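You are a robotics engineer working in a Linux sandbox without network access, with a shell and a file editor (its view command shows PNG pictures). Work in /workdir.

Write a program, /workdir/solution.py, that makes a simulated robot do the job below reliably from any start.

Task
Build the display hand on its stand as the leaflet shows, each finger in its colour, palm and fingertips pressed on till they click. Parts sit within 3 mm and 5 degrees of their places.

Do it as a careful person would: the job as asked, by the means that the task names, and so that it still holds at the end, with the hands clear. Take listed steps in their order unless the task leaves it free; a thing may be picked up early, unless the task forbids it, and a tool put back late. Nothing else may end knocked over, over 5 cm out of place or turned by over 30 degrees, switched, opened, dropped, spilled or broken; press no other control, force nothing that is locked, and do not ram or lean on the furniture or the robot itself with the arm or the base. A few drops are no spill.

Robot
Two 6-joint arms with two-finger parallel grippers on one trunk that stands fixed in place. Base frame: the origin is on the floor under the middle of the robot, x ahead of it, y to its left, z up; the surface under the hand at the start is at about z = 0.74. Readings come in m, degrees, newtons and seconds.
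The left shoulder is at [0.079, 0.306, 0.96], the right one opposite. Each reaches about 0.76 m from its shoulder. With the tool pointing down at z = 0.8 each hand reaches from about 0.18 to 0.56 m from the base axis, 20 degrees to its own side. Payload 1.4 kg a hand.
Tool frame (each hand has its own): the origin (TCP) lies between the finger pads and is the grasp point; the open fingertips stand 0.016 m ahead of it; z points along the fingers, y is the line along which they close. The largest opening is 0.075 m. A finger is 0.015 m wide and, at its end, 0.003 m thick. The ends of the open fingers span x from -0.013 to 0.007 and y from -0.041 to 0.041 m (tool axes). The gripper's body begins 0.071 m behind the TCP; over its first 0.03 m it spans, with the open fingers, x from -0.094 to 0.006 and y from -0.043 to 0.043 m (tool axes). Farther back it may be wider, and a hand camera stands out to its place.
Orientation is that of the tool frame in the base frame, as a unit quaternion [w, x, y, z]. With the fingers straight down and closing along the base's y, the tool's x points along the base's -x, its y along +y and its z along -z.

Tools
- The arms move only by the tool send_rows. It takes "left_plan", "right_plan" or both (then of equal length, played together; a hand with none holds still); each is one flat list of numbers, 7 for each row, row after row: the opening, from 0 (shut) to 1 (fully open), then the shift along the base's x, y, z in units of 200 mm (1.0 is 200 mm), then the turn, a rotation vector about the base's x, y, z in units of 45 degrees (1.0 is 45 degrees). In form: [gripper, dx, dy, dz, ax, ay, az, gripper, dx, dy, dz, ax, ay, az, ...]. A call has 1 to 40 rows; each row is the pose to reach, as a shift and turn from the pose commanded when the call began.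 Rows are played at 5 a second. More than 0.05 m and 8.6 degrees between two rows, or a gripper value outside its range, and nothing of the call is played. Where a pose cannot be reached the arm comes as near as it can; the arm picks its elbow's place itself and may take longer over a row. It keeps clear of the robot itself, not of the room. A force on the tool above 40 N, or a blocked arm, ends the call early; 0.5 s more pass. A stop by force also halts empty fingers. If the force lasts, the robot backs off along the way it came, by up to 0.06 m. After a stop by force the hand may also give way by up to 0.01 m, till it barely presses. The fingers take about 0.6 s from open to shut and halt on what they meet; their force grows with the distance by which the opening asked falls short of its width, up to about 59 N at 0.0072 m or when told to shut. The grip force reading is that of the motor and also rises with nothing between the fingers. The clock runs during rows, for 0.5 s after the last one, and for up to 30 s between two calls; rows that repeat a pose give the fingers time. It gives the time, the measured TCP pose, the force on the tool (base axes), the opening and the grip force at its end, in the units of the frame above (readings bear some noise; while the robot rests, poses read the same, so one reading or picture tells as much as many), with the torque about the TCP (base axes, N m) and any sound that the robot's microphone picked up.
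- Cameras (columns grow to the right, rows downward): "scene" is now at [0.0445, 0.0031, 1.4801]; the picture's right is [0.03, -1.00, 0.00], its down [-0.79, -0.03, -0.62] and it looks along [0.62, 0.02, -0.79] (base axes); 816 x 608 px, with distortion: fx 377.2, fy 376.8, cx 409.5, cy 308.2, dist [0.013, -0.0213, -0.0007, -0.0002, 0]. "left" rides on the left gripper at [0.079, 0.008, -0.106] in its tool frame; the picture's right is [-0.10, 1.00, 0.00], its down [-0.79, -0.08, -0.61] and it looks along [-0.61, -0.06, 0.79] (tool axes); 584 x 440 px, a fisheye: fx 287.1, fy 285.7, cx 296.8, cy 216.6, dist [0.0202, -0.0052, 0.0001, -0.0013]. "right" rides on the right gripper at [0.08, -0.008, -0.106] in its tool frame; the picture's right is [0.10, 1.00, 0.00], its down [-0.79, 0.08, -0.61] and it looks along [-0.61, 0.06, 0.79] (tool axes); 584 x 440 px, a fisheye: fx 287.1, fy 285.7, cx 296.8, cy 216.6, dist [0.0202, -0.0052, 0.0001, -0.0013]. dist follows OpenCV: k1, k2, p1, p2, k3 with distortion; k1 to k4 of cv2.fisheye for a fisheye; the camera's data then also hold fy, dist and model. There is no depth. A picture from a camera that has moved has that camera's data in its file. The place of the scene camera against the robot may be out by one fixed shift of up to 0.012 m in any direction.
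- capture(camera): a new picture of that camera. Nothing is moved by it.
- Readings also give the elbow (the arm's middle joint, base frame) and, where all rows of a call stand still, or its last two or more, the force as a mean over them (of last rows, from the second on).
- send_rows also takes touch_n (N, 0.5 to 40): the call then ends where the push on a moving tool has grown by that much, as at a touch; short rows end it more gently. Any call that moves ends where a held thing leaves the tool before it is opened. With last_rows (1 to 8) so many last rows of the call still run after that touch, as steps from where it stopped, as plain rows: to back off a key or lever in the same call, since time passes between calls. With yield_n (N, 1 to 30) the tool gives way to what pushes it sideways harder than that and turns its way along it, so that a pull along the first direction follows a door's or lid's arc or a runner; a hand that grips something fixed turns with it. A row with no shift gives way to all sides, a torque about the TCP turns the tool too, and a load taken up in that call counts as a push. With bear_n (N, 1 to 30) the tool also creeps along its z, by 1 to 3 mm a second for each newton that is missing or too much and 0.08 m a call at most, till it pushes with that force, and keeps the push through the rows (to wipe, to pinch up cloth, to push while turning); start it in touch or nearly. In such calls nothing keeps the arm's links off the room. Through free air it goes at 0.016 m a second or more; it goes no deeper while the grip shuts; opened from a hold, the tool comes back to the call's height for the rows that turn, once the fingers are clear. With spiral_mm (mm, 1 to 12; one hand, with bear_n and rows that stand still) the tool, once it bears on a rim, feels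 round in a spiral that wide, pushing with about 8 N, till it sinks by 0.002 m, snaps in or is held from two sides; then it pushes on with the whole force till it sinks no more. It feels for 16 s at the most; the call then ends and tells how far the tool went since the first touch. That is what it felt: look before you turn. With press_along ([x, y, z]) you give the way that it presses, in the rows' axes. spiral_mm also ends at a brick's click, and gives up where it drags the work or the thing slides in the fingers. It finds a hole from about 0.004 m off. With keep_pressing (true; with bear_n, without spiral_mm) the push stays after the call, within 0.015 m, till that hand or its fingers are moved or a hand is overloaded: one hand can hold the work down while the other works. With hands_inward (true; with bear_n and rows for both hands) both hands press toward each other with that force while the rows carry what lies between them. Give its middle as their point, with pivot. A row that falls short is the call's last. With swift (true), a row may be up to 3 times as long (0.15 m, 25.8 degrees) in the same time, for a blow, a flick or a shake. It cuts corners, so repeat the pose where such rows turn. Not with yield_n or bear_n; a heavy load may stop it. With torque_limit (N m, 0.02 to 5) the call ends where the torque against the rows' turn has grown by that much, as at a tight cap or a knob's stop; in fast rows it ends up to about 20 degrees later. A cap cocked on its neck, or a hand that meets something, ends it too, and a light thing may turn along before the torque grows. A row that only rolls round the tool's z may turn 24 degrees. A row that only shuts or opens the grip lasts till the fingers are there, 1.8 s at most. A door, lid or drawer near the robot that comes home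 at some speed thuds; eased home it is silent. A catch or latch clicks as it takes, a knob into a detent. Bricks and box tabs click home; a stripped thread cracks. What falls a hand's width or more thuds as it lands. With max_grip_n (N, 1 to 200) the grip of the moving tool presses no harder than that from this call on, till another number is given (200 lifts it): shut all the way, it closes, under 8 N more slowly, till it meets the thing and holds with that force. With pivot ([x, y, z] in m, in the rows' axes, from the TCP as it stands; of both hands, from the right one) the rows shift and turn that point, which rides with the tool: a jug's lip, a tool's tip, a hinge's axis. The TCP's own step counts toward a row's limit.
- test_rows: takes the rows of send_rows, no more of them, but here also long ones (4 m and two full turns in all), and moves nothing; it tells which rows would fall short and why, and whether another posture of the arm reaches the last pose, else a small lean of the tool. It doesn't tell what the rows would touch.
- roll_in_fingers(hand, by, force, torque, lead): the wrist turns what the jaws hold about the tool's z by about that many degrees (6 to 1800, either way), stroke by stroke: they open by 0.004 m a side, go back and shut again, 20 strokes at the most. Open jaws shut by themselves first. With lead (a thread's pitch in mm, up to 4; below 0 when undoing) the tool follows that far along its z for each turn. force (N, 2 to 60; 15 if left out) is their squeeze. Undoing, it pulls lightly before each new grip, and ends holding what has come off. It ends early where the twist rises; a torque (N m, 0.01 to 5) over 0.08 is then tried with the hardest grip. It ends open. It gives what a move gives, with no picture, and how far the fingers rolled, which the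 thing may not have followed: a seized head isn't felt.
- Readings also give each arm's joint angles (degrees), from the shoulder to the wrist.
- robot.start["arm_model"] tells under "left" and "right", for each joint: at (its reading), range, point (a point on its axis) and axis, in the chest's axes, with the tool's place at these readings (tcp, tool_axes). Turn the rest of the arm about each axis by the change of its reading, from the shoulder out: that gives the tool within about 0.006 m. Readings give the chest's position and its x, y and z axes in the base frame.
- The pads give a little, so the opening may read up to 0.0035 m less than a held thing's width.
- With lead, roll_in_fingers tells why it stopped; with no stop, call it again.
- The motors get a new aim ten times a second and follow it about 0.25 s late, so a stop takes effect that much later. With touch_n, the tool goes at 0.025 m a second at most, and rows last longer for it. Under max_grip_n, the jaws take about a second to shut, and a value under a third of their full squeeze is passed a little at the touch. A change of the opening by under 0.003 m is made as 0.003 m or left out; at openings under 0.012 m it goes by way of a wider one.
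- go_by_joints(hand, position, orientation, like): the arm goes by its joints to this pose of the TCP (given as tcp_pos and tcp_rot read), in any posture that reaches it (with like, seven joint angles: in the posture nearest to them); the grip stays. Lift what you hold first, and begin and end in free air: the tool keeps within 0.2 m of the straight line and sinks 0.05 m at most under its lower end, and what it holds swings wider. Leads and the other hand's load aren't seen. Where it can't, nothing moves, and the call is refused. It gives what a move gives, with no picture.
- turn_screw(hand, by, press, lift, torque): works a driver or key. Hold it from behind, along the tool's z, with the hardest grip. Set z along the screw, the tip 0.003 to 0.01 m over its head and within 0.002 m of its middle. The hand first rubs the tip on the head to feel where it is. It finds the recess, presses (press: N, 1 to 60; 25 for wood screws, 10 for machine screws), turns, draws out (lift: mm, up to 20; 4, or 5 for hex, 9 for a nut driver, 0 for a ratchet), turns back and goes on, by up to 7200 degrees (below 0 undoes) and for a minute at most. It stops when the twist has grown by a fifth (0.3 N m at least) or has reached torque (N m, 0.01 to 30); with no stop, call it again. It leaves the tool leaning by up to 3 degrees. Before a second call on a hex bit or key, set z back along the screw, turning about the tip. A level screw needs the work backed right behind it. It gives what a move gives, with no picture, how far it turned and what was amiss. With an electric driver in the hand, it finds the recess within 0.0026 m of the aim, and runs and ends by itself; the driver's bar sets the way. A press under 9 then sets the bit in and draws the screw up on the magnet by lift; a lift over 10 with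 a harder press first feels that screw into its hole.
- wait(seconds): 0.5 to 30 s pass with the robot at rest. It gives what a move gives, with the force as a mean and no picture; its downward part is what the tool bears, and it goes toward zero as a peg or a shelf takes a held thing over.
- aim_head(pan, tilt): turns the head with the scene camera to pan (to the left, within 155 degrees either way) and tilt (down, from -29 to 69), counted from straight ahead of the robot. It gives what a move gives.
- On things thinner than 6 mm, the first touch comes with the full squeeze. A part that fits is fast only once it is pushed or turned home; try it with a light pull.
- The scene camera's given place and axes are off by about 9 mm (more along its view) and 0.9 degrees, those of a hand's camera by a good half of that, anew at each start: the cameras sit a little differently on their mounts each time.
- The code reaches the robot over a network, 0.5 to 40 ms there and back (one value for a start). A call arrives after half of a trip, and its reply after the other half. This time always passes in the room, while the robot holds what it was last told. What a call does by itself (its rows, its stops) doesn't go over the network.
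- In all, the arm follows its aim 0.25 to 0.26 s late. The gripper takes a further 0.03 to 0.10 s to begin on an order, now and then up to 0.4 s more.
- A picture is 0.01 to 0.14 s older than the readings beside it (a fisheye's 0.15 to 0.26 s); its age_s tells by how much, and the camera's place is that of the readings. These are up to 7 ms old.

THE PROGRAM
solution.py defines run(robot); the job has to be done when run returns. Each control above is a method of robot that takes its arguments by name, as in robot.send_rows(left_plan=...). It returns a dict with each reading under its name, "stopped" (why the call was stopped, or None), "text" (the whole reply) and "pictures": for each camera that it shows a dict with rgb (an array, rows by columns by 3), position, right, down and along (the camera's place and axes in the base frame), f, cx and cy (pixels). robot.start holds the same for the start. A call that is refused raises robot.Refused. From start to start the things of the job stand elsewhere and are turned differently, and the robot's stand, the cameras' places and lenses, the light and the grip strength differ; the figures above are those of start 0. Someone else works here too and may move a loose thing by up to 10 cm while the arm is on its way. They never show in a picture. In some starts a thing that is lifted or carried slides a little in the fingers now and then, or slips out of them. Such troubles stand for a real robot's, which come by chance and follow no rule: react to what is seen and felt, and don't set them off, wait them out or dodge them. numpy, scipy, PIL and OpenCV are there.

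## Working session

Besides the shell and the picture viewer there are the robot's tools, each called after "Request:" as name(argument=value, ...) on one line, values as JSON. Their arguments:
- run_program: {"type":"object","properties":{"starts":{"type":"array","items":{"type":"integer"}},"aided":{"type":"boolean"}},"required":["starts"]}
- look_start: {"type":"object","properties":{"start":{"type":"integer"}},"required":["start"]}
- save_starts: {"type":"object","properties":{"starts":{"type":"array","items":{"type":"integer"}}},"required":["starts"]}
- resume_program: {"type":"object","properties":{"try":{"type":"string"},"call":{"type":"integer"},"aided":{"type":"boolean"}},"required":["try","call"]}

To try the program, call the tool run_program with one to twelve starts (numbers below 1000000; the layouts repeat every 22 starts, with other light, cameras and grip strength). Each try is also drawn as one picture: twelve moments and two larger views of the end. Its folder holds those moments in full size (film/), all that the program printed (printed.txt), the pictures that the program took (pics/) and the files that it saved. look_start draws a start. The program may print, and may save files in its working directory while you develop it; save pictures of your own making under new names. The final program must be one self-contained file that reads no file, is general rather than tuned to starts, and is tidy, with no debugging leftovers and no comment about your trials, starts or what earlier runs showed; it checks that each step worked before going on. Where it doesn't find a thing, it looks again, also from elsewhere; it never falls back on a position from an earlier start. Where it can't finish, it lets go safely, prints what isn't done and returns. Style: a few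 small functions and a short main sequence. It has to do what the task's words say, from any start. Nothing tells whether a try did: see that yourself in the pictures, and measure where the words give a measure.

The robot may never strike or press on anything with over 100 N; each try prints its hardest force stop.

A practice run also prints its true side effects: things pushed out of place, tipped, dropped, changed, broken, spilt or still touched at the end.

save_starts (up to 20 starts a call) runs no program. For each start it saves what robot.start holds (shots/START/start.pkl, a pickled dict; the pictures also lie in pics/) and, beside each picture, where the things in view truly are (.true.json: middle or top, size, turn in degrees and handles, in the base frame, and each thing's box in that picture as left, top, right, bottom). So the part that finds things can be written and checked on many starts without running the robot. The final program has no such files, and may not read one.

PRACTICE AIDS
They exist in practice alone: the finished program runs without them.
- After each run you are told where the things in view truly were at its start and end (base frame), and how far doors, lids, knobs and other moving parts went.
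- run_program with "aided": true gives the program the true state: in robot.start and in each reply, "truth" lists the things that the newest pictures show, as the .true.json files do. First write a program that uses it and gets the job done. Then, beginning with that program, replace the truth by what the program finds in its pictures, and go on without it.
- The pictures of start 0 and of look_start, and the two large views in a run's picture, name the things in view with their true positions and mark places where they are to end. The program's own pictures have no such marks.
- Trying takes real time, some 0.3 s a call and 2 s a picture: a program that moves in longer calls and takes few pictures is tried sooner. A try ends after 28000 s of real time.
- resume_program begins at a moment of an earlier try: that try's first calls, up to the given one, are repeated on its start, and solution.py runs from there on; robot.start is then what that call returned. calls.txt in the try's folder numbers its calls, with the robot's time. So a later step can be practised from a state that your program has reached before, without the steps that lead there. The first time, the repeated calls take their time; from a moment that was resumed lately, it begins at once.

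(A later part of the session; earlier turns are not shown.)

```bash
cd /workdir && sed -n 836,1325p solution.py
```

```text
# ---------------------------------------------------------------- clearance

def stacked_planes(solids):
    most = max(len(solid.planes) for solid in solids)
    return np.array([np.resize(solid.planes, (most, 4)) for solid in solids], np.float32)


TOOL_PLANES = stacked_planes(FINGER_SOLIDS[1] + GRIPPER_SOLIDS)
BODY_CORNERS = np.vstack([solid.corners for solid in GRIPPER_SOLIDS])
FINGER_CORNERS = np.vstack([solid.corners for solid in FINGER_SOLIDS[1] + FINGER_SOLIDS[-1]])
HAND_CAMERA = MM * np.array([79, 0, -106])
TOOL_OUTLINE = np.vstack([HAND_CAMERA, MM * np.array([(-44, 0, -166)] + [(x, side * y, z) for side in (1, -1) for x, y, z in
                                                                         ((-90, 40, -85), (0, 40, -85), (0, 20, 5))])])
BEAM_MIDDLE, BEAM_HALF = np.array([0, 0, 0.843]), np.array([0.187, 0.47, 0.04])


def clearance(T, width, cloud, margin=0.0):
    """How near a tool at T comes to a cloud of points, up to 30 mm; all but the fingers count margin nearer."""
    local = (cloud - T[:3, 3]) @ T[:3, :3]
    local[:, 1] = abs(local[:, 1])
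    local = local[(local[:, 1] < 0.09) & (abs(local[:, 0]) < 0.13) & (local[:, 2] < 0.046)].astype(np.float32)
    if not len(local):
        return 0.03
    planes, fingers = TOOL_PLANES.copy(), len(FINGER_PIECES)
    planes[:fingers, :, 3] -= planes[:fingers, :, 1] * width / 2
    planes[fingers:, :, 3] -= margin
    return min((planes[..., :3] @ local.T + planes[..., 3:]).max(1).min(), 0.03)


def height_over_table(T, margin=0.0):
    return min((FINGER_CORNERS @ T[2, :3]).min(), (BODY_CORNERS @ T[2, :3]).min() - margin) + T[2, 3] - TABLE


def link_clearance(points, axes, cloud):
    """How near the forearm, the wrist and the motor that stands out from it come to the table or a cloud of points."""
    middles = np.vstack([np.linspace(points[2], points[3], 5)[2:], points[4], points[4] - 0.068 * axes[4]])
    lowest = middles[:, 2].min()
    high = cloud[cloud[:, 2] > lowest - 0.08]
    return np.linalg.norm(high[:, None] - middles, axis=2).min(initial=min(0.08, lowest - TABLE)) - 0.05


def body_clearance(hand, q):
    """How near an arm comes to the room that the robot keeps round its beam, its post and the upper arm."""
    T, joints, _ = forward(hand, q)
    points = np.vstack([np.linspace(joints[2], joints[3], 3), apply(T, TOOL_OUTLINE)])
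    outside = abs(points - BEAM_MIDDLE) - BEAM_HALF
    beam = np.linalg.norm(outside.clip(0), axis=1) + outside.max(1).clip(None, 0)
    upper_arm = np.linalg.norm(points[3:, None] - np.linspace(joints[1], joints[2], 9), axis=2)
    return min(beam[:3].min() - 0.04, beam[3:].min(), np.linalg.norm(points[:, :2], axis=1).min() - 0.1, upper_arm.min() - 0.07)


def raised(T, height):
    return frame(height * UP) @ T


# ---------------------------------------------------------------- moving

GRIP_POINT = np.array([0, 0, 12 * MM])
LAG = np.radians([0.17, 0.39, 0.35, 0.26, 0.27, 0.27])
COMPLIANCE = ArmModel.FLEX + 1 / np.array([80, 80, 80, 11, 11, 11])
LIFTS = np.radians([(0, -a, b, -c, 0, 0) for a, b, c in
                    ((0, 0, 0), (10, 0, 0), (20, 0, 0), (20, 20, 0), (20, 0, 20), (35, 10, 0), (35, 35, 0), (50, 30, 10))])


def pushing(hand, q, force, point=GRIP_POINT):
    """The joint aims with which an arm held at q exerts a force at a point of its tool."""
    T, points, axes = forward(hand, q)
    return q + COMPLIANCE * (np.cross(axes, apply(T, point) - points) @ force)


class Stuck(Exception):
    """The job can't go on."""


class Slipped(Exception):
    """A held thing has left the fingers."""


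class Arm:
    """Moves one arm through joint angles, allowing for its joints' friction and give."""

    def __init__(self, robot, world, hand):
        self.robot, self.world, self.hand, self.model = robot, world, hand, world.arms[hand]
        self.aim, self.opening, self.load, self.span, self.clicked = self.model.q, OPEN, None, 0, False
        self.parking, self.aim_doubt = np.radians([75 * SIDE[hand], -5, 100, 65, 0, 0]), 0.3

    def read(self, name):
        return self.world.reading[f"{self.hand}_{name}"]

    def pose(self):
        return self.model.pose()

    def reach(self, T, spare=3 * DEG):
        """The posture for a true tool pose, flex aside; None if it lies too near the arm's limits."""
        q = self.model.readings_for(T, exact=False)
        return q if q is not None and (q > LOWEST + spare).all() and (q < HIGHEST - spare).all() and q[2] > 25 * DEG else None

    def bearing(self, q):
        """How far the joints' aims have to lie beyond q to bear the load."""
        return pushing(self.hand, q, self.load.weight * UP) - q if self.load else np.zeros(6)

    def send(self, path, rest=1, step=0.03):
        """Plays a path of joint aims as rows; true if nothing stood in the way."""
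        aims = [self.aim]
        for q in path:
            aims += list(np.linspace(aims[-1], q, self.steps(aims[-1], q, step) + 1)[1:])
        aims += aims[-1:] * rest * (6 if aims[-1][2] < 55 * DEG else 1)  # a stretched arm is slow to settle
        for first in range(0, len(aims) - 1, 24):
            start, *poses = (forward(self.hand, q)[0] for q in aims[first:first + 25])
            rows = [(self.opening / OPEN, *(T - start)[:3, 3] / 0.2, *rotvec(T @ inverse(start)) / (45 * DEG)) for T in poses]
            reply = self.robot.send_rows(**{self.hand + "_plan": np.ravel(rows).tolist()})
            self.world.take(reply)
            self.clicked |= "snap" in reply["text"] or "click" in reply["text"]
            halted = reply["stopped"] or "short" in reply["text"] or "out of reach" in reply["text"]
            self.aim = aims[first + len(rows)]
            if halted:  # the robot now aims at where it stood under load, before it sprang back
                gap = max((aim - self.model.q for aim in aims[first + 1:first + 25]), key=np.linalg.norm)
                self.aim, self.aim_doubt = self.model.q + 0.09 * gap * ("blocked" in reply["text"]), 0.8
            if self.load and self.read("width") < self.span / 2:
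                self.load = None
                raise Slipped
            if halted or "leant" in reply["text"]:
                return False
        return True

    def follow(self, path, step, free=False):
        """Goes along joint readings and ends at rest on the last; in free air, that shows where the robot truly aims."""
        lead, aims = self.aim - self.model.q, []
        for before, q in zip([self.model.q] + path, path):
            lead = np.where(abs(q - before) > 0.05 * DEG, self.bearing(q) + LAG * np.sign(q - before), lead)
            aims.append(q + lead)
        if not self.send(aims, 1, step):
            return False
        self.model.came_from(before)
        if free:
            seen = self.model.q + lead
            far = np.linalg.norm((forward(self.hand, seen)[0] - forward(self.hand, self.aim)[0])[:3, 3]) > 10 * MM
            share = max(self.aim_doubt, 0.7 * far, 0.12)
            self.aim, self.aim_doubt = self.aim + share * (seen - self.aim), share / (1 + share)
        return True

    def steps(self, a, b, step):
        poses = [forward(self.hand, q)[0] for q in np.linspace(a, b, 5)]
        shares = [max(np.linalg.norm((B - A)[:3, 3]) / step, np.linalg.norm(rotvec(B @ inverse(A))) / (7 * DEG))
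                  for A, B in zip(poses, poses[1:])]
        return max(1, int(np.ceil(4 * max(shares))))

    def line(self, T, step=0.015):
        """Goes straight to a true tool pose, slowing toward the end; true if it gets there."""
        start = self.pose()
        shift, spin = (T - start)[:3, 3], rotvec(T @ inverse(start))
        shares = np.sin(np.linspace(0, np.pi / 2, int(np.linalg.norm(shift) / step) + 2)[1:])
        path = [self.model.readings_for(frame(start[:3, 3] + s * shift, turn(*s * spin) @ start[:3, :3])) for s in shares]
        path = [np.clip(q, LOWEST, HIGHEST) for q in itertools.takewhile(lambda q: q is not None, path)]
        return bool(path) and self.follow(path, 1.5 * step) and np.linalg.norm((T - self.pose())[:3, 3]) < 15 * MM

    def levers(self, point):
        """How a point of the tool moves and turns with each joint."""
        T, points, axes = forward(self.hand, self.model.q + self.model.slack(self.model.torque, self.model.sides))
        R = self.model.footing()[:3, :3]
        return np.cross(axes, apply(T, point) - points) @ R.T, axes @ R.T

    def shift(self, change):
        """Turns some joints a little while friction holds the others."""
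        q, sign = self.model.q + self.bearing(self.model.q), np.sign(change)
        gap = self.aim - q
        return self.send([q + np.where(sign, change + sign * np.maximum(LAG, sign * gap), 0.6 * gap)])

    def nudge(self, point, T, within, dipping=False):
        """Brings a point of the tool to where it lies at pose T, by the fewest and finest joints; gives its distance at each try.

        With dipping it only has to be where the shoulder alone would lower it to there.
        """
        distances, coarseness = [], np.full(6, 0.13 * DEG)
        while True:
            levers, axes = self.levers(point)
            flatten = np.eye(3) - np.outer(levers[1], UP) / levers[1, 2] * dipping
            miss = np.r_[flatten @ apply(T - self.pose(), point), 0, 0.02 * rotvec(T @ inverse(self.pose()))]
            distances.append(np.linalg.norm(miss[:3]))
            if distances[-1] < within or len(distances) > 5:
                return distances
            effects, offers = np.vstack([flatten @ levers.T, 0.2 * levers[:, 2], 0.02 * axes.T]), []
            for joints in (list(c) for n in (1, 2, 3) for c in itertools.combinations(range(6), n)):
                A, change = np.vstack([effects[:, joints], 0.01 * np.eye(len(joints))]), np.zeros(6)
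                change[joints], residual = np.linalg.lstsq(A, np.pad(miss, (0, len(joints))), rcond=None)[:2]
                offers.append((residual.sum() + np.square(A * coarseness[joints]).sum(), change))
            q, change = self.model.q, min(offers, key=lambda offer: offer[0])[1]
            if not self.shift(change):
                return distances + [np.inf]
            coarseness = np.maximum(coarseness, abs(self.model.q - q - change) * (change != 0))

    def dip(self, point, depth):
        """Lowers a point of the tool by the shoulder alone, which hardly lets it stray."""
        return self.shift(-depth / self.levers(point)[0][1, 2] * (np.arange(6) == 1))

    def wiggle(self, point):
        """Leans lightly on a point of the load and urges it to all sides in turn, so that a chamfer can draw it in."""
        forces = [(1.2 * np.cos(a), 1.2 * np.sin(a), -2.5) for a in np.arange(0, 720, 60) * DEG]
        self.send([pushing(self.hand, self.model.q, force, point) for force in [-2.5 * UP] * 2 + forces + [-2.5 * UP, -2 * UP]])

    def push(self, T, force):
        """Gives one short push straight down from a true tool pose; true if a click was heard."""
        self.clicked, q = False, self.model.readings_for(T)
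        if q is not None:
            self.send([pushing(self.hand, q, -f * UP) for f in (0.9 * force, force, 0.97 * force, 1.5)], 0, 0.025)
        return self.clicked

    def regrip(self):
        """Lets go for a moment, which takes the strain off a part that is wedged on its pin."""
        self.send([self.model.q])
        T = self.pose()
        self.grip(self.span + 5 * MM)
        self.nudge(GRIP_POINT, T, 2.5 * MM)
        self.grip(0)

    def grip(self, opening):
        self.opening = float(np.clip(opening, 0, OPEN))
        self.send([self.aim])

    def pick(self, thing, point, width):
        """Shuts the fingers on a point of a thing, which is the load from then on if the width is right."""
        self.grip(0)
        self.span = self.read("width")
        thing.lost = not 0.6 * width < self.span < width + 4 * MM
        if not thing.lost:
            held = inverse(self.pose()) @ thing.pose()
            spot, axis = apply(held, point), held[:3, 2]
            squaring = turn(*np.cross(axis, axis * (1, 0, 1)) * (abs(axis[1]) < 0.3))
            thing.put(self.model, frame(spot * (1, 0, 1), squaring) @ frame(-spot) @ held, [1, 0.3, 1, 1, 2, 1], spot * (1, 0, 1))
            self.load = thing

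    def release(self, play):
        self.load = None
        self.grip(self.span + play)

    def rise(self, height):
        self.line(raised(self.pose(), height))

    def room(self, q, cloud):
        """The clearance of the arm and its load at some joint readings."""
        T, points, axes = forward(self.hand, q + self.model.slack(gravity_torque(self.hand, q), 0))
        T, points = self.model.footing() @ T, apply(self.model.footing(), points)
        room = min(clearance(T, max(self.opening, self.read("width")), cloud), height_over_table(T),
                   link_clearance(points, axes, cloud), body_clearance(self.hand, q))
        if self.load:
            held = T @ self.load.local()
            near = apply(inverse(held), cloud)
            near = near[np.linalg.norm(near, axis=1) < self.load.height + 0.1]
            room = min([room, apply(held, self.load.skin)[:, 2].min() - TABLE]
                       + [solid.distances(near).max(1).min(initial=1) for solid in self.load.solids[:2]])
        return room

    def route(self, goal):
        """The shortest of some ways to a posture that keep well clear of everything, else the one that lacks least room."""
        def lacks(q):
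            wanted = min([0.02] + [room + MM * abs(q - end).max() / DEG for end, room in ends])
            return (max(wanted - self.room(q, cloud), 0) / (4 * MM)) ** 2

        start, cloud = self.model.q, self.world.cloud(self.load)
        ends = [(q, max(self.room(q, cloud) - 1 * MM, 0)) for q in (start, goal)]
        least, best = np.inf, None
        for out, back in sorted(itertools.product(LIFTS, LIFTS), key=lambda pair: abs(np.array(pair)).sum()):
            path = [start] + [np.clip(q, LOWEST + 2 * DEG, HIGHEST - 2 * DEG) for q in (start + out, goal + back)] + [goal]
            postures = (q for a, b in zip(path, path[1:]) for q in np.linspace(a, b, int(abs(b - a).max() / (2 * DEG)) + 1)[1:])
            for lack in itertools.accumulate(map(lacks, postures), initial=0):
                if lack > least - 1:
                    break
            else:
                least, best = lack, path
        return [q for a, q in zip(best, best[1:]) if abs(q - a).max() > 1e-6] or [goal]

    def travel(self, goal):
        """Goes through free air to a posture as reach gives it."""
        goal = goal + self.model.slack(0, 0) - self.model.slack(gravity_torque(self.hand, goal), 0)
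        for _ in range(3):
            if self.follow(self.route(goal), 0.03 if self.load else 0.045, free=True) or abs(self.model.q - goal).max() < 8 * DEG:
                return
        raise Stuck(f"the {self.hand} arm's way is blocked")

    def park(self):
        if abs(self.model.q - self.parking).max() > 3 * DEG:
            self.travel(self.parking)


# ---------------------------------------------------------------- planning

HOVER, DRAG, DRAG_HOVER = 45 * MM, 70 * MM, 25 * MM
SPINS = {spin: frame(R=turn(z=spin * DEG)) for spin in range(0, 360, 15)}
REGRIP_COST = 2.5


class Hold(NamedTuple):
    """A way to hold a thing: across an upright line at x (mm), the fingers leaning from it and, if it lies, askew."""
    x: float
    lean: int
    skew: int = 0

    def on(self, thing):
        """The tool's axes, the point between the pads and the width there, all in the thing's frame."""
        axes = turn(x=self.skew * DEG) @ tool_axes(0, self.lean * DEG)
        if not thing.round:
            top = next(foot + sum(lengths) + PIN_STUB for x, foot, lengths in DIGITS.values() if x == self.x)
            return axes, np.array([self.x, 0, top - 10]) * MM, 2 * PIN_RADIUS * MM
        height = 10 * MM if thing.colour in ("blue", "teal") else max(10 * MM, thing.height - 8 * MM)
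        corners = thing.solids[0].corners
        across = corners @ axes[:, 1]
        if not self.skew:
            return axes, height * UP, np.ptp(across)
        contacts = np.array([corners[side * across > (side * across).max() - 0.3 * MM].mean(0) for side in (1, -1)])
        return axes, contacts.mean(0) + axes[:, 2] * np.ptp(contacts @ axes[:, 2]) / 2, np.ptp(across)


class Grip(NamedTuple):
    """A hold by one hand; a thing that isn't round is also held at a certain spin about the gripped line."""
    hand: str
    hold: Hold
    spin: int

    def likeness(self, other):
        alike = self.hand == other.hand and self.hold.skew == other.hold.skew
        return alike * max(1.5 - abs(self.hold.lean - other.hold.lean) / 30, 0)


class Place(NamedTuple):
    """A pose of a thing, reached straight down from rise above it; it may be let go up to spare too high.

    The fingers open by play there, may have to push down by push newtons, and lean by lean degrees at most.
    """
    T: np.ndarray
    rise: float = HOVER
    spare: float = 0
    play: float = 14 * MM
    push: float = 0
    lean: int = 180


class Way(NamedTuple):
    """How a grip works out at a place: the tool's pose there, the joints above it and the height at which to let go."""
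    cost: float
    place: Place
    tool: np.ndarray
    hover: np.ndarray
    height: float


class Move(NamedTuple):
    """The first leg of a thing's route, with the cost of the whole route."""
    cost: float
    thing: Thing
    grip: Grip
    take: Way
    put: Way


def holds(thing, askew=False):
    if not thing.round:
        return [Hold(x, lean) for x, _, _ in DIGITS.values() if abs(x) < 20 for lean in range(-90, 91, 10)]
    square = [Hold(0, lean) for lean in range(-90, 141 if thing.lies() else 91, 10)]
    skews = [skew for skew in range(0, 360, 30 if askew else 90) if skew % 180 and thing.lies()]
    return square + [Hold(0, lean, skew) for skew in skews for lean in range(90, 141, 10 if askew else 25)]


def posture_cost(q, tool):
    """Grows near the joints' ends and with a slanting tool."""
    margin = np.minimum(q - LOWEST, HIGHEST - q) / DEG
    cramped = np.square(np.clip(1 - margin / (15, 15, 40, 15, 20, 20), 0, 1)).sum()
    return cramped + 0.25 * (np.arccos(-tool[2, 2].clip(-1, 1)) ** 2 + 0.5 * q[4] ** 2 + 0.25 * q[5] ** 2)


def shaft(tool, width, place, cloud, skin):
    """The least height over a place that the tool gets down to in the clear, and its clearance on the way.

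    Open, it has to pass the thing's own skin as well as the cloud; shut, nothing else may lie between the fingers.
    """
    lowest, room = None, 1
    for height in np.linspace(place.rise, 0, int(place.rise / (8 * MM)) + 2):
        T = raised(tool, height)
        here = min(clearance(T, width + place.play, np.vstack([cloud, skin]), 3 * MM), clearance(T, width, cloud),
                   height_over_table(T, 2 * MM))
        if here < (3 if lowest is not None and lowest <= place.spare else 1) * MM and here < place.play / 2 - 0.6 * MM:
            break
        lowest, room = height, min(room, here)
    return lowest, room


def hidden(tool, cloud):
    """Whether points of a cloud lie in the hand camera's line of sight to the fingertips."""
    near = (cloud - apply(tool, GRIP_POINT)) @ tool[:3, :3]
    sight = unit(HAND_CAMERA - GRIP_POINT)
    return ((near @ sight > 10 * MM) & (np.linalg.norm(np.cross(near, sight), axis=1) < 5 * MM)).any()


def edge_on(thing, spin):
    """The cost of a spin at which the hand camera sees little of the palm's face."""
    return 0 if thing.round else 0.3 * np.cos(spin * DEG) ** 8


def tool_poses(thing, hold, place, tipped):
    """By spin, the tool's poses with level jaws. If tipped, a thing that is held far aslant stands on its rim."""
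    axes, point, _ = hold.on(thing)
    tilt = np.sign(hold.lean) * np.clip(abs(hold.lean) - (45 if hold.lean > 0 else 30), 0, 20) * DEG * tipped
    line = frame((hold.x * MM, 0, 0))
    held = inverse(line) @ frame(thing.radius * abs(np.sin(tilt)) * UP, turn(y=tilt)) @ frame(point, axes) @ frame(-GRIP_POINT)
    tools = {spin: place.T @ line @ S @ held for spin, S in SPINS.items() if not (hold.skew and spin)}
    return {spin: T for spin, T in tools.items() if abs(T[2, 1]) < 0.1 and height_over_table(raised(T, place.spare)) > 0}, abs(tilt)


def ways(arms, thing, choices, place, cloud, tipped=False):
    """The best way for each grip that serves at a place."""
    cloud = cloud[np.linalg.norm((cloud - place.T[:3, 3])[:, :2], axis=1) < 0.25]
    skin, found = apply(place.T, thing.skin), {}
    for hold in (hold for hold in choices if abs(hold.lean) <= place.lean):
        tools, tilt = tool_poses(thing, hold, place, tipped)
        for arm in arms:
            reached = [(spin, tool, arm.reach(tool), arm.reach(raised(tool, place.rise))) for spin, tool in tools.items()]
            reached = [(max(posture_cost(q, tool) for q in (low, high)) + edge_on(thing, spin), spin, tool, low, high)
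                       for spin, tool, low, high in reached if low is not None and high is not None]
            for cost, spin, tool, low, high in sorted(reached, key=lambda r: r[0]):
                grip = Grip(arm.hand, hold, None if thing.round else spin)
                if grip in found and found[grip].cost <= cost:
                    break
                body = min(body_clearance(arm.hand, q) for q in (high, low, pushing(arm.hand, low, -place.push * UP)))
                if body < 5 * MM:
                    continue
                height, room = shaft(tool, hold.on(thing)[2], place, cloud, skin)
                if height is not None and height <= place.spare and link_clearance(*forward(arm.hand, low)[1:], np.vstack([cloud, skin])) > 0:
                    cost += np.clip(1 - room / (0.4 * place.play + 1 * MM), 0, 1) + (max(0.035 - body, 0) / 0.018) ** 2
                    cost += 8 * height + tilt + 0.3 * bool(hold.skew) + hidden(raised(tool, place.rise - 13 * MM), cloud)
                    cost += bool(place.push) * (max(40 - min(low[2], high[2]) / DEG, 0) / 5) ** 2  # a straight elbow aims poorly
                    if grip not in found or cost < found[grip].cost:
                        found[grip] = Way(cost, place, tool, high, height)
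    return found


def cheapest(offers):
    """Keeps the cheapest way for each grip."""
    return dict(sorted(offers, key=lambda offer: -offer[1].cost))


def plan(arms, thing, goals, stops, cloud, askew=False):
    """The first move of the cheapest route of a thing to one of its goals, by way of stops if need be; or None."""
    def best():
        moves = [Move(take[g].cost + put[g].cost + sum(map(g.likeness, thing.failures)), thing, g, take[g], put[g])
                 for g in take if g in put]
        return min(moves, key=lambda move: move.cost, default=None)

    take = ways(arms, thing, holds(thing, askew), Place(thing.pose()), cloud)
    choices = list(dict.fromkeys(holds(thing) + [grip.hold for grip in take]))
    put = cheapest(offer for goal in goals for offer in ways(arms, thing, choices, goal, cloud).items()) if take else {}
    if put and stops and not (best() and best().cost < REGRIP_COST):
        leave = [ways(arms, thing, choices, stop, cloud) for stop in stops]
        arrive = [ways(arms, thing, choices, stop, cloud, True) if thing.round and stop.T[2, 2] > 0.5 else w for stop, w in zip(stops, leave)]
        for _ in range(3):
            onward = [min((w[g].cost + put[g].cost for g in w if g in put), default=None) for w in leave]
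            put = cheapest(list(put.items()) + [(grip, way._replace(cost=way.cost + REGRIP_COST + rest))
                                                for w, rest in zip(arrive, onward) if rest is not None for grip, way in w.items()])
    return best()


def grips_at(arms, thing, T, cloud):
    return ways(arms, thing, holds(thing, askew=True), Place(T), cloud)


def drags(arms, thing, cloud):
    """The ways to draw a thing along with shut fingertips: first to where it can be gripped, then toward the table's middle."""
    top = np.r_[thing.middle()[:2], apply(thing.pose(), thing.skin)[:, 2].max() - 7 * MM]
    inward = heading((0.4, 0.5 * top[1]) - top[:2])
    pulls = [turn(z=inward + aside * DEG)[:, 0] for aside in (0, 20, -20, 40, -40, 65, -65, 90, -90)]
    useful = [pull for pull in pulls if grips_at(arms, thing, frame(0.7 * DRAG * pull) @ thing.pose(), cloud)]
    for some, beyond, hooking in itertools.product((useful, pulls[:5]), (1.2, 0.6, 0, -0.3, -0.6), (True, False)):
        for pull, lean, roll, arm in itertools.product(some, range(34, 65, 5), (0, 90, -90), arms):
            axes = tool_axes(heading(-pull if hooking else top - shoulder(arm.hand)), lean * DEG) @ turn(z=roll * DEG)
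            tool = frame(top - beyond * thing.radius * pull, axes) @ frame(-16 * MM * UP)
            stages = [raised(tool, DRAG_HOVER)] + [frame(share * DRAG * pull) @ tool for share in np.linspace(0, 1, 5)]
            postures = (arm.reach(T, 0) for T in stages)
            if height_over_table(tool, 2 * MM) > 0 and all(q is not None and body_clearance(arm.hand, q) > 8 * MM for q in postures):
                yield arm, stages


def first_drag(arms, thing, cloud):
    def clear(arm, T):
        return clearance(T, 2 * thing.radius, cloud, 3 * MM) > 3 * MM and link_clearance(*forward(arm.hand, arm.reach(T, 0))[1:], cloud) > 0

    return next(((arm, stages) for arm, stages in drags(arms, thing, cloud) if all(clear(arm, T) for T in stages)), None)


# ---------------------------------------------------------------- the job

# Poses for the right hand from which its camera surveys the table: x, y, z, yaw, lean.
```

```bash
cd /workdir && sed -n 1323,1770p solution.py
```

```text
# ---------------------------------------------------------------- the job

# Poses for the right hand from which its camera surveys the table: x, y, z, yaw, lean.
VIEWS = [(0.28, -0.32, 0.95, 0, 0), (0.32, -0.12, 0.97, 60, 5), (0.44, -0.2, 0.99, -25, 25), (0.36, -0.34, 0.94, 40, -5)]
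# Where a part is tried, in mm from its pin, till it goes on.
SEARCH = [(0, 0), (0, 0), (0, 2.5), (0, -2.5), (2.5, 0), (-2.5, 0)]
# Rounds of pushes, in newtons, for the parts that have to click.
PUSHES = {"palm": [(9, 22, 28, 33), (28, 33, 36)], "fingertip": [(9, 17), (17, 22, 28), (22, 28, 33), (28, 33, 33)]}
HAND_ROOM = box((-80, 80), (-22, 22), (55, 205))


class Seat(NamedTuple):
    """Where a part ends on its support, and how far above that it meets its pin (all in mm)."""
    part: str
    support: Thing
    x: float
    z: float
    entry: float

    @property
    def clicks(self):
        return self.part in PUSHES

    def places(self, thing):
        """The palm fits either way round, but its thumb must not end behind the fingers, where no hand gets at it."""
        tight = self.support.name == "palm"
        spare = 0 if self.clicks else self.entry - (12 if tight else 30)
        poses = [self.support.pose() @ frame(np.array([self.x, 0, self.z]) * MM, turn(z=yaw)) for yaw in (0, np.pi)]
        return [Place(T, (self.entry + 20) * MM, spare * MM, (5 if tight else 14) * MM, 22 * self.clicks, 180 if thing.round else 40)
                for T in (poses[:1] if thing.round else [T for T in poses if T[0, 0] > -0.6])]

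    def occupant(self, things):
        return next((thing for thing in things.values() if thing.parent is self.support and thing.name.startswith(self.part)
                     and abs(thing.local()[0, 3] / MM - self.x) < 10), None)


def leaflet(things):
    """The leaflet's steps, each a list of seats."""
    stand, palm, wrist = things["stand"], things["palm"], PLATE + CUFF_HEIGHT
    steps = [[Seat(part, stand, 0, z, TENON_TOP - z)]
             for part, z in (("cuff", PLATE), ("wrist ring", wrist), ("palm", wrist + RING_HEIGHT))]
    steps += [[Seat(f"{kind} {colour} segment", palm, x, foot + sum(lengths[:row]), sum(lengths[row:]) + PIN_STUB)
               for colour, (x, foot, lengths) in DIGITS.items() if row < len(lengths)] for row, kind in enumerate(("long", "short"))]
    tips = [Seat("fingertip", palm, x, foot + sum(lengths), PIN_STUB) for x, foot, lengths in DIGITS.values()]
    return steps + [sorted(tips, key=lambda seat: seat.z)]


class Shifted(Exception):
    """The stand is no longer where a move was planned for."""


class Threading:
    """Brings a held part down its pin to target, its final pose on the support."""

    def __init__(self, arm, seat, target, way):
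        self.arm, self.thing, self.seat, self.target, self.way, self.entry = arm, arm.load, seat, target, way, seat.entry * MM

    def confirm_plan(self):
        if np.linalg.norm((self.seat.support.pose() @ self.target - self.way.place.T)[:3, 3]) > 25 * MM:
            raise Shifted

    def look(self, camera):
        shown = self.arm.world.look(camera)
        self.confirm_plan()
        return shown

    def approach(self):
        self.confirm_plan()
        self.arm.travel(self.way.hover)
        self.thing.unsettle(1)
        self.look(self.arm.hand)

    def offset(self):
        return (inverse(self.seat.support.pose() @ self.target) @ self.thing.pose())[:3, 3]

    def beside_pin(self):
        return np.linalg.norm(self.offset()[:2]) > 5 * MM

    def tool_at(self, offset):
        """The tool's pose with the part upright at an offset from its target."""
        return self.seat.support.pose() @ self.target @ frame(offset) @ inverse(self.thing.local())

    def go_to(self, height):
        self.arm.line(self.tool_at(height * UP))

    def align(self, aside):
        """Corrects the part's place and lean just over the pin by the pictures; true if it is seen to be there."""
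        def support_shown():
            return self.seat.support.bearer() in map(Thing.bearer, shown)

        shown = set()
        for _ in range(4):
            self.thing.unsettle(0.3)
            shown.update(self.look(self.arm.hand))
            if self.seat.clicks or not support_shown():
                shown.update(self.look("scene"))
            leans = self.thing.pose()[2, 2] < np.cos(2.5 * DEG)
            if leans:
                self.go_to(self.entry + 7 * MM)
            mouth = self.tool_at(np.r_[np.multiply(aside, MM), self.entry])
            distances = self.arm.nudge(self.thing.local()[:3, 3], mouth, 0.9 * MM, dipping=True)
            if distances[0] < 0.9 * MM and not leans:
                break
        return distances[-1] < 3 * MM and support_shown() and (self.thing.round or self.thing in shown)

    def press_home(self):
        """Pushes ever harder till the part clicks, unless it strays or isn't on its pin."""
        start = self.offset()[:2]
        for forces in PUSHES[self.seat.part]:
            for force in forces:
                if self.arm.push(self.tool_at(np.r_[start, self.offset()[2]]), force):
                    return True
                if np.linalg.norm(self.offset()[:2] - start) > 5 * MM or self.offset()[2] < -4 * MM:
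                    return False
            if self.offset()[2] > self.entry - 3.5 * MM:
                return False
            self.arm.regrip()
        return False

    def attempt(self, aside):
        """True if the part went down its pin as far as planned and, where it has to, clicked."""
        if self.offset()[2] < self.entry - 2 * MM:
            self.go_to(self.entry + 20 * MM)
        self.go_to(self.entry + 7 * MM)
        if not self.align(aside):
            return False
        mouth = self.thing.local()[:3, 3]
        self.arm.dip(mouth, self.offset()[2] - self.entry + 5 * MM)
        if self.offset()[2] > self.entry - 4 * MM:
            self.arm.wiggle(mouth)
        if self.offset()[2] > self.entry + 3 * MM:
            return False
        if self.seat.entry == PIN_STUB:
            return self.press_home()
        self.go_to(max(self.way.height, self.entry - 15 * MM))
        if self.offset()[2] > self.entry - 6 * MM:
            return False
        self.go_to(self.way.height)
        return not self.seat.clicks or self.press_home()


class Builder:
    """The skills of the job."""

    def __init__(self, robot):
        self.world = World(robot)
        self.things = self.world.things
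        self.arms = {hand: Arm(robot, self.world, hand) for hand in SIDE}
        self.area = None

    def use(self, hand):
        """The arm of that hand, with the other one out of its way."""
        for arm in self.arms.values():
            if arm.hand != hand:
                arm.park()
        return self.arms.get(hand)

    def overview(self):
        self.use(None)
        return self.world.look("scene")

    def go_to_view(self, hand, x, y, z, yaw, lean):
        """Brings a hand to one of the views, or a little above it; false if there is no room."""
        arm = self.use(hand)
        for height in (z, z + 0.05):
            q = arm.reach(frame((x, -y * SIDE[hand], height), tool_axes(-yaw * DEG * SIDE[hand], lean * DEG)))
            if q is not None and arm.room(q, self.world.cloud()) > 0.02:
                arm.travel(q)
                return True
        return False

    def view(self, hand, view):
        return self.world.look(hand) if self.go_to_view(hand, *view) else {}

    def measure_mount(self, hand):
        """Measures a hand camera's place in the first view in which the fingers stand out well, else in the best one."""
        sights = []
        for view in reversed(VIEWS):
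            self.go_to_view(hand, *view)
            sights.append(self.world.sight(hand))
            if sights[-1].measure_mount() > 0.66:
                break
        max(sights, key=Sight.measure_mount).measure_mount()

    def survey(self):
        """Finds the parts, and learns the arms' errors from a few views; what no hand camera confirms is sought anew."""
        self.use(None)
        sight = self.world.sight("scene")
        self.world.fixtures = sight.upright_card()
        for _ in range(2):  # what shows in the first pass corrects the camera for the second
            sight.study()
        confirmed = set()
        for hand in SIDE:
            self.measure_mount(hand)
            confirmed.update(thing for view in VIEWS for thing, fit in self.view(hand, view).items() if fit > 0.6)
        for thing in self.things.values():
            thing.known = thing in confirmed
        self.overview()
        self.find([self.things["stand"]])
        self.area = ConvexHull([t.middle()[:2] for t in self.things.values() if t.known]).equations
        for thing in self.things.values():
            thing.may_lie = True

    def find(self, things):
        """Looks with the head and then with the hands till the place of one of these things is known."""
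        def found():
            return [thing for thing in things if thing.known and not thing.lost]

        for look in [self.overview] + [partial(self.view, hand, view) for hand, view in itertools.product(SIDE, VIEWS)] + [self.overview]:
            if not found():
                look()
        if not found():
            raise Stuck(f"the {things[0].name} can't be found")
        return found()

    def stops(self, thing, avoiding=None):
        """Places on a few empty spots among the parts, handy for either arm or for both."""
        grid = np.mgrid[0.2:0.7:0.015, -0.6:0.6:0.015].reshape(2, -1).T
        grid = grid[(grid @ self.area[:, :2].T + self.area[:, 2]).max(1) < 0]
        room = cKDTree(self.world.cloud(thing)[:, :2]).query(grid)[0]
        for other, distance in [(self.things["stand"], 0.1)] + [(avoiding, 0.22)] * bool(avoiding):
            room = np.minimum(room, np.linalg.norm(grid - other.middle()[:2], axis=1) - distance)
        room -= abs(thing.skin[:, 0]).max()
        far = np.array([np.linalg.norm(grid - shoulder(hand)[:2], axis=1) for hand in SIDE])
        spots, free = [], room > min(0.025, room.max() / 2)
        for unhandy in (abs(far - 0.38).max(0), *abs(far - 0.38), abs(far - 0.38).max(0), *abs(far - 0.3)):
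            if free.any():
                spots.append(grid[free][(np.minimum(room, 0.08) - 0.5 * unhandy)[free].argmax()])
                free &= np.linalg.norm(grid - spots[-1], axis=1) > 0.06
        return [Place(frame(np.r_[spot, 0]) @ rest) for spot in spots for rest in thing.stop_poses()]

    def take(self, arm, move):
        """Picks a thing up; false if it isn't where it was thought to be, or the fingers get no hold of it."""
        def shows():
            return thing in self.world.look(arm.hand) or thing in self.world.look("scene")

        def moved():
            change = inverse(way.place.T) @ thing.pose()
            return np.linalg.norm(change[:3, 3]) > 5 * MM or np.linalg.norm(rotvec(change)) > 10 * DEG

        def tool():
            return thing.pose() @ inverse(way.place.T) @ way.tool

        thing, way = move.thing, move.take
        _, point, width = move.grip.hold.on(thing)
        arm.opening = min(width + way.place.play, OPEN)
        arm.travel(way.hover)
        measured = shows()
        if moved():
            return False
        if measured or len(thing.failures) > 1 and not thing.lost:
            arrived = arm.line(raised(tool(), 1 * MM))
            shows()
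            if arrived and not moved() and arm.nudge(GRIP_POINT, tool(), 1.5 * MM)[-1] < 4 * MM:
                arm.pick(thing, point, width)
            if not arm.load:
                arm.grip(width + way.place.play)
            arm.rise(way.place.rise)
        if not arm.load:
            thing.failures.append(move.grip)
        self.world.look(arm.hand)
        return bool(arm.load)

    def set_down(self, arm, way, target):
        thing = arm.load
        arm.travel(way.hover)
        thing.unsettle(1)
        self.world.look(arm.hand)
        arm.line(target @ inverse(thing.local()))
        arm.release(way.place.play)
        thing.lay(frame((thing.middle() - apply(way.place.T, thing.solids[0].middle)) * (1, 1, 0)) @ way.place.T, 3)
        arm.rise(way.place.rise)
        self.world.look(arm.hand)

    def thread(self, arm, move, seat, target):
        """Puts the held part on its seat; it stays in the hand if it won't go on, or if the stand has been moved."""
        thing, way, threading = move.thing, move.put, Threading(arm, seat, target, move.put)
        try:
            threading.approach()
            if not any(map(threading.attempt, SEARCH)):
                thing.failures.append(move.grip)
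                threading.go_to(way.place.rise)
                if threading.offset()[2] > threading.entry or threading.beside_pin():
                    return
                print(f"The {thing.name} sticks on its pin and may not be home.")
        except Shifted:
            return
        except Slipped:
            if threading.beside_pin():
                raise
        felt = bool(arm.load)
        arm.release(way.place.play)
        thing.put(seat.support, target, [0.4, 0.4, 6 if seat.clicks and not felt else 2, 0.5, 0.5, 0 if thing.round else 2])
        arm.rise(way.place.rise - way.height)
        if felt:
            self.world.look(arm.hand)
        elif self.unseen([thing]):
            thing.drop()
        elif thing.gap() > 3 * MM:
            thing.put(None, thing.pose(), [1, 1, 1, 1, 1, 1])

    def unseen(self, parts):
        """Looks at fitted parts from before or behind the hand, and gives those that don't show."""
        middle, across = np.mean([part.middle() for part in parts], 0), heading(self.things["stand"].pose()[:3, 1])
        cloud, views = self.world.cloud(), []
        for arm, yaw, lean in itertools.product(self.arms.values(), range(0, 360, 20), (25, 40)):
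            tool = frame(middle, tool_axes(across + yaw * DEG, lean * DEG)) @ frame(-0.12 * UP)
            q = arm.reach(tool)
            if q is not None and arm.room(q, cloud) > 0.02:
                views.append((posture_cost(q, tool) + 2 * np.sin(yaw * DEG) ** 2 - lean / 40, arm.hand, q))
        for _, hand, q in sorted(views, key=lambda view: view[0])[:9:4]:
            if parts:
                self.use(hand).travel(q)
                fits = self.world.look(hand)
                parts = [part for part in parts if fits.get(part, 0) < 0.45 or part.gap() < -4 * MM]
        return parts

    def check(self, seats):
        """True unless a part that was felt to go onto one of these seats doesn't show there but on the table."""
        unseen = self.unseen([seat.occupant(self.things) for seat in seats])
        for part in unseen:
            part.lost = True
            self.overview()
            part.lost = False
            if part.parent:
                print(f"The {part.name} went onto its pin but doesn't show in the pictures.")
        return all(part.parent for part in unseen)

    def carry(self, move, seat=None):
        """Makes one move, onto a seat or to a stop on the table; a part that doesn't get there is put back."""
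        arm, thing = self.use(move.grip.hand), move.thing
        target = move.put.tool @ inverse(move.take.tool) @ move.take.place.T
        on_support = inverse(seat.support.pose()) @ target if seat else None
        try:
            try:
                if self.take(arm, move):
                    self.thread(arm, move, seat, on_support) if seat else self.set_down(arm, move.put, target)
            finally:
                if arm.load:
                    self.set_down(arm, move.take, move.take.place.T)
                    self.overview()
        except Slipped:
            arm.release(5 * MM)
            thing.drop()
            arm.rise(20 * MM)
            self.world.robot.wait(seconds=3)

    def drag(self, thing, arm, stages):
        """Draws a thing along under the shut fingertips."""
        place = thing.middle()
        self.use(arm.hand).opening = 0
        arm.travel(arm.reach(stages[0], 0))
        self.world.look(arm.hand)
        shift = frame(thing.middle() - place)
        if not thing.lost and np.linalg.norm(shift[:3, 3]) < 15 * MM:
            arm.line(shift @ stages[1])
            arm.line(shift @ stages[-1], 0.008)
            arm.rise(HOVER)
            thing.lay(frame((stages[-1] - stages[1])[:3, 3] / 2) @ thing.pose(), 25)
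            self.world.look(arm.hand)

    def blocker(self, thing, possible):
        """The nearest loose part that keeps something from being possible for a thing, if any does."""
        others = sorted((t for t in self.world.loose() if t.known and t is not thing), key=lambda t: np.linalg.norm(t.middle() - thing.middle()))
        if possible(self.world.cloud(thing, *others)) and not possible(self.world.cloud(thing)):
            return next(other for n, other in enumerate(others) if possible(self.world.cloud(thing, *others[:n + 1])))

    def free(self, thing):
        """Gets at a thing that no grip reaches: clears away a neighbour that is in the way, or drags it. False if it can't."""
        arms = self.arms.values()
        blocker = self.blocker(thing, partial(grips_at, arms, thing, thing.pose()))
        if not blocker and (drag := first_drag(arms, thing, self.world.cloud(thing))):
            self.drag(thing, *drag)
            return True
        blocker = blocker or self.blocker(thing, partial(first_drag, arms, thing))
        move = blocker and plan(arms, blocker, self.stops(blocker, thing), [], self.world.cloud(blocker), True)
        if move:
            self.carry(move)
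        return bool(move)

    def refresh(self):
        """Looks over the table again if something wasn't where it had been."""
        if any(thing.lost for thing in self.things.values()):
            self.overview()
        self.find([self.things["stand"]])

    def clear_site(self):
        """Fetches the finger parts that the finished hand would make hard to get at."""
        arms, stand = self.arms.values(), self.things["stand"]
        finished = np.vstack([stand.skin, HAND_ROOM.skin(8 * MM)])
        for thing in [t for t in self.world.loose() if t.known and t.radius < 15 * MM and t.round]:
            for _ in range(5):
                site = np.vstack([self.world.fixtures, apply(stand.pose(), finished)])
                if any(way.cost < 1.2 for way in ways(arms, thing, holds(thing), Place(thing.pose()), site).values()):
                    break
                move = plan(arms, thing, self.stops(thing), [], self.world.cloud(thing), True)
                if move:
                    self.carry(move)
                elif not self.free(thing):
                    break
                self.refresh()
                self.find([thing])

    def parts_for(self, seat):
        return self.find([thing for thing in self.world.loose() if thing.name.startswith(seat.part)])

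    def advance(self, seats):
        """Makes one move toward filling one of the seats."""
        self.refresh()
        for askew, seat in itertools.product((False, True), seats):
            parts = self.parts_for(seat)
            goals = seat.places(parts[0])
            for detours in (False, True):
                moves = [plan(self.arms.values(), thing, goals, self.stops(thing) * detours, self.world.cloud(thing), askew) for thing in parts]
                move = min(filter(None, moves), key=lambda m: m.cost, default=None)
                if move and (detours or move.cost < REGRIP_COST):
                    return self.carry(move, seat if any(move.put.place is goal for goal in goals) else None)
        if not any(self.free(thing) for seat in seats for thing in self.parts_for(seat)):
            raise Stuck(f"the {seats[0].part} can't be reached")

    def empty(self, seats):
        return [seat for seat in seats if not seat.occupant(self.things)]

    def do_step(self, seats):
        """Fills the seats of one step and checks them."""
        for _ in range(10 + 4 * len(seats)):
            if self.empty(seats):
                self.advance(self.empty(seats))
            elif self.check(seats):
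                return
        raise Stuck("a part doesn't go on")


def run(robot):
    builder = Builder(robot)
    steps = leaflet(builder.things)
    try:
        builder.survey()
        builder.clear_site()
        for seats in steps:
            builder.do_step(seats)
    except (Stuck, robot.Refused) as trouble:
        print(f"Stopped: {trouble}. Not fitted: {', '.join(seat.part for seat in builder.empty(sum(steps, [])))}.")
    with suppress(Stuck, robot.Refused):
        builder.use(None)
```

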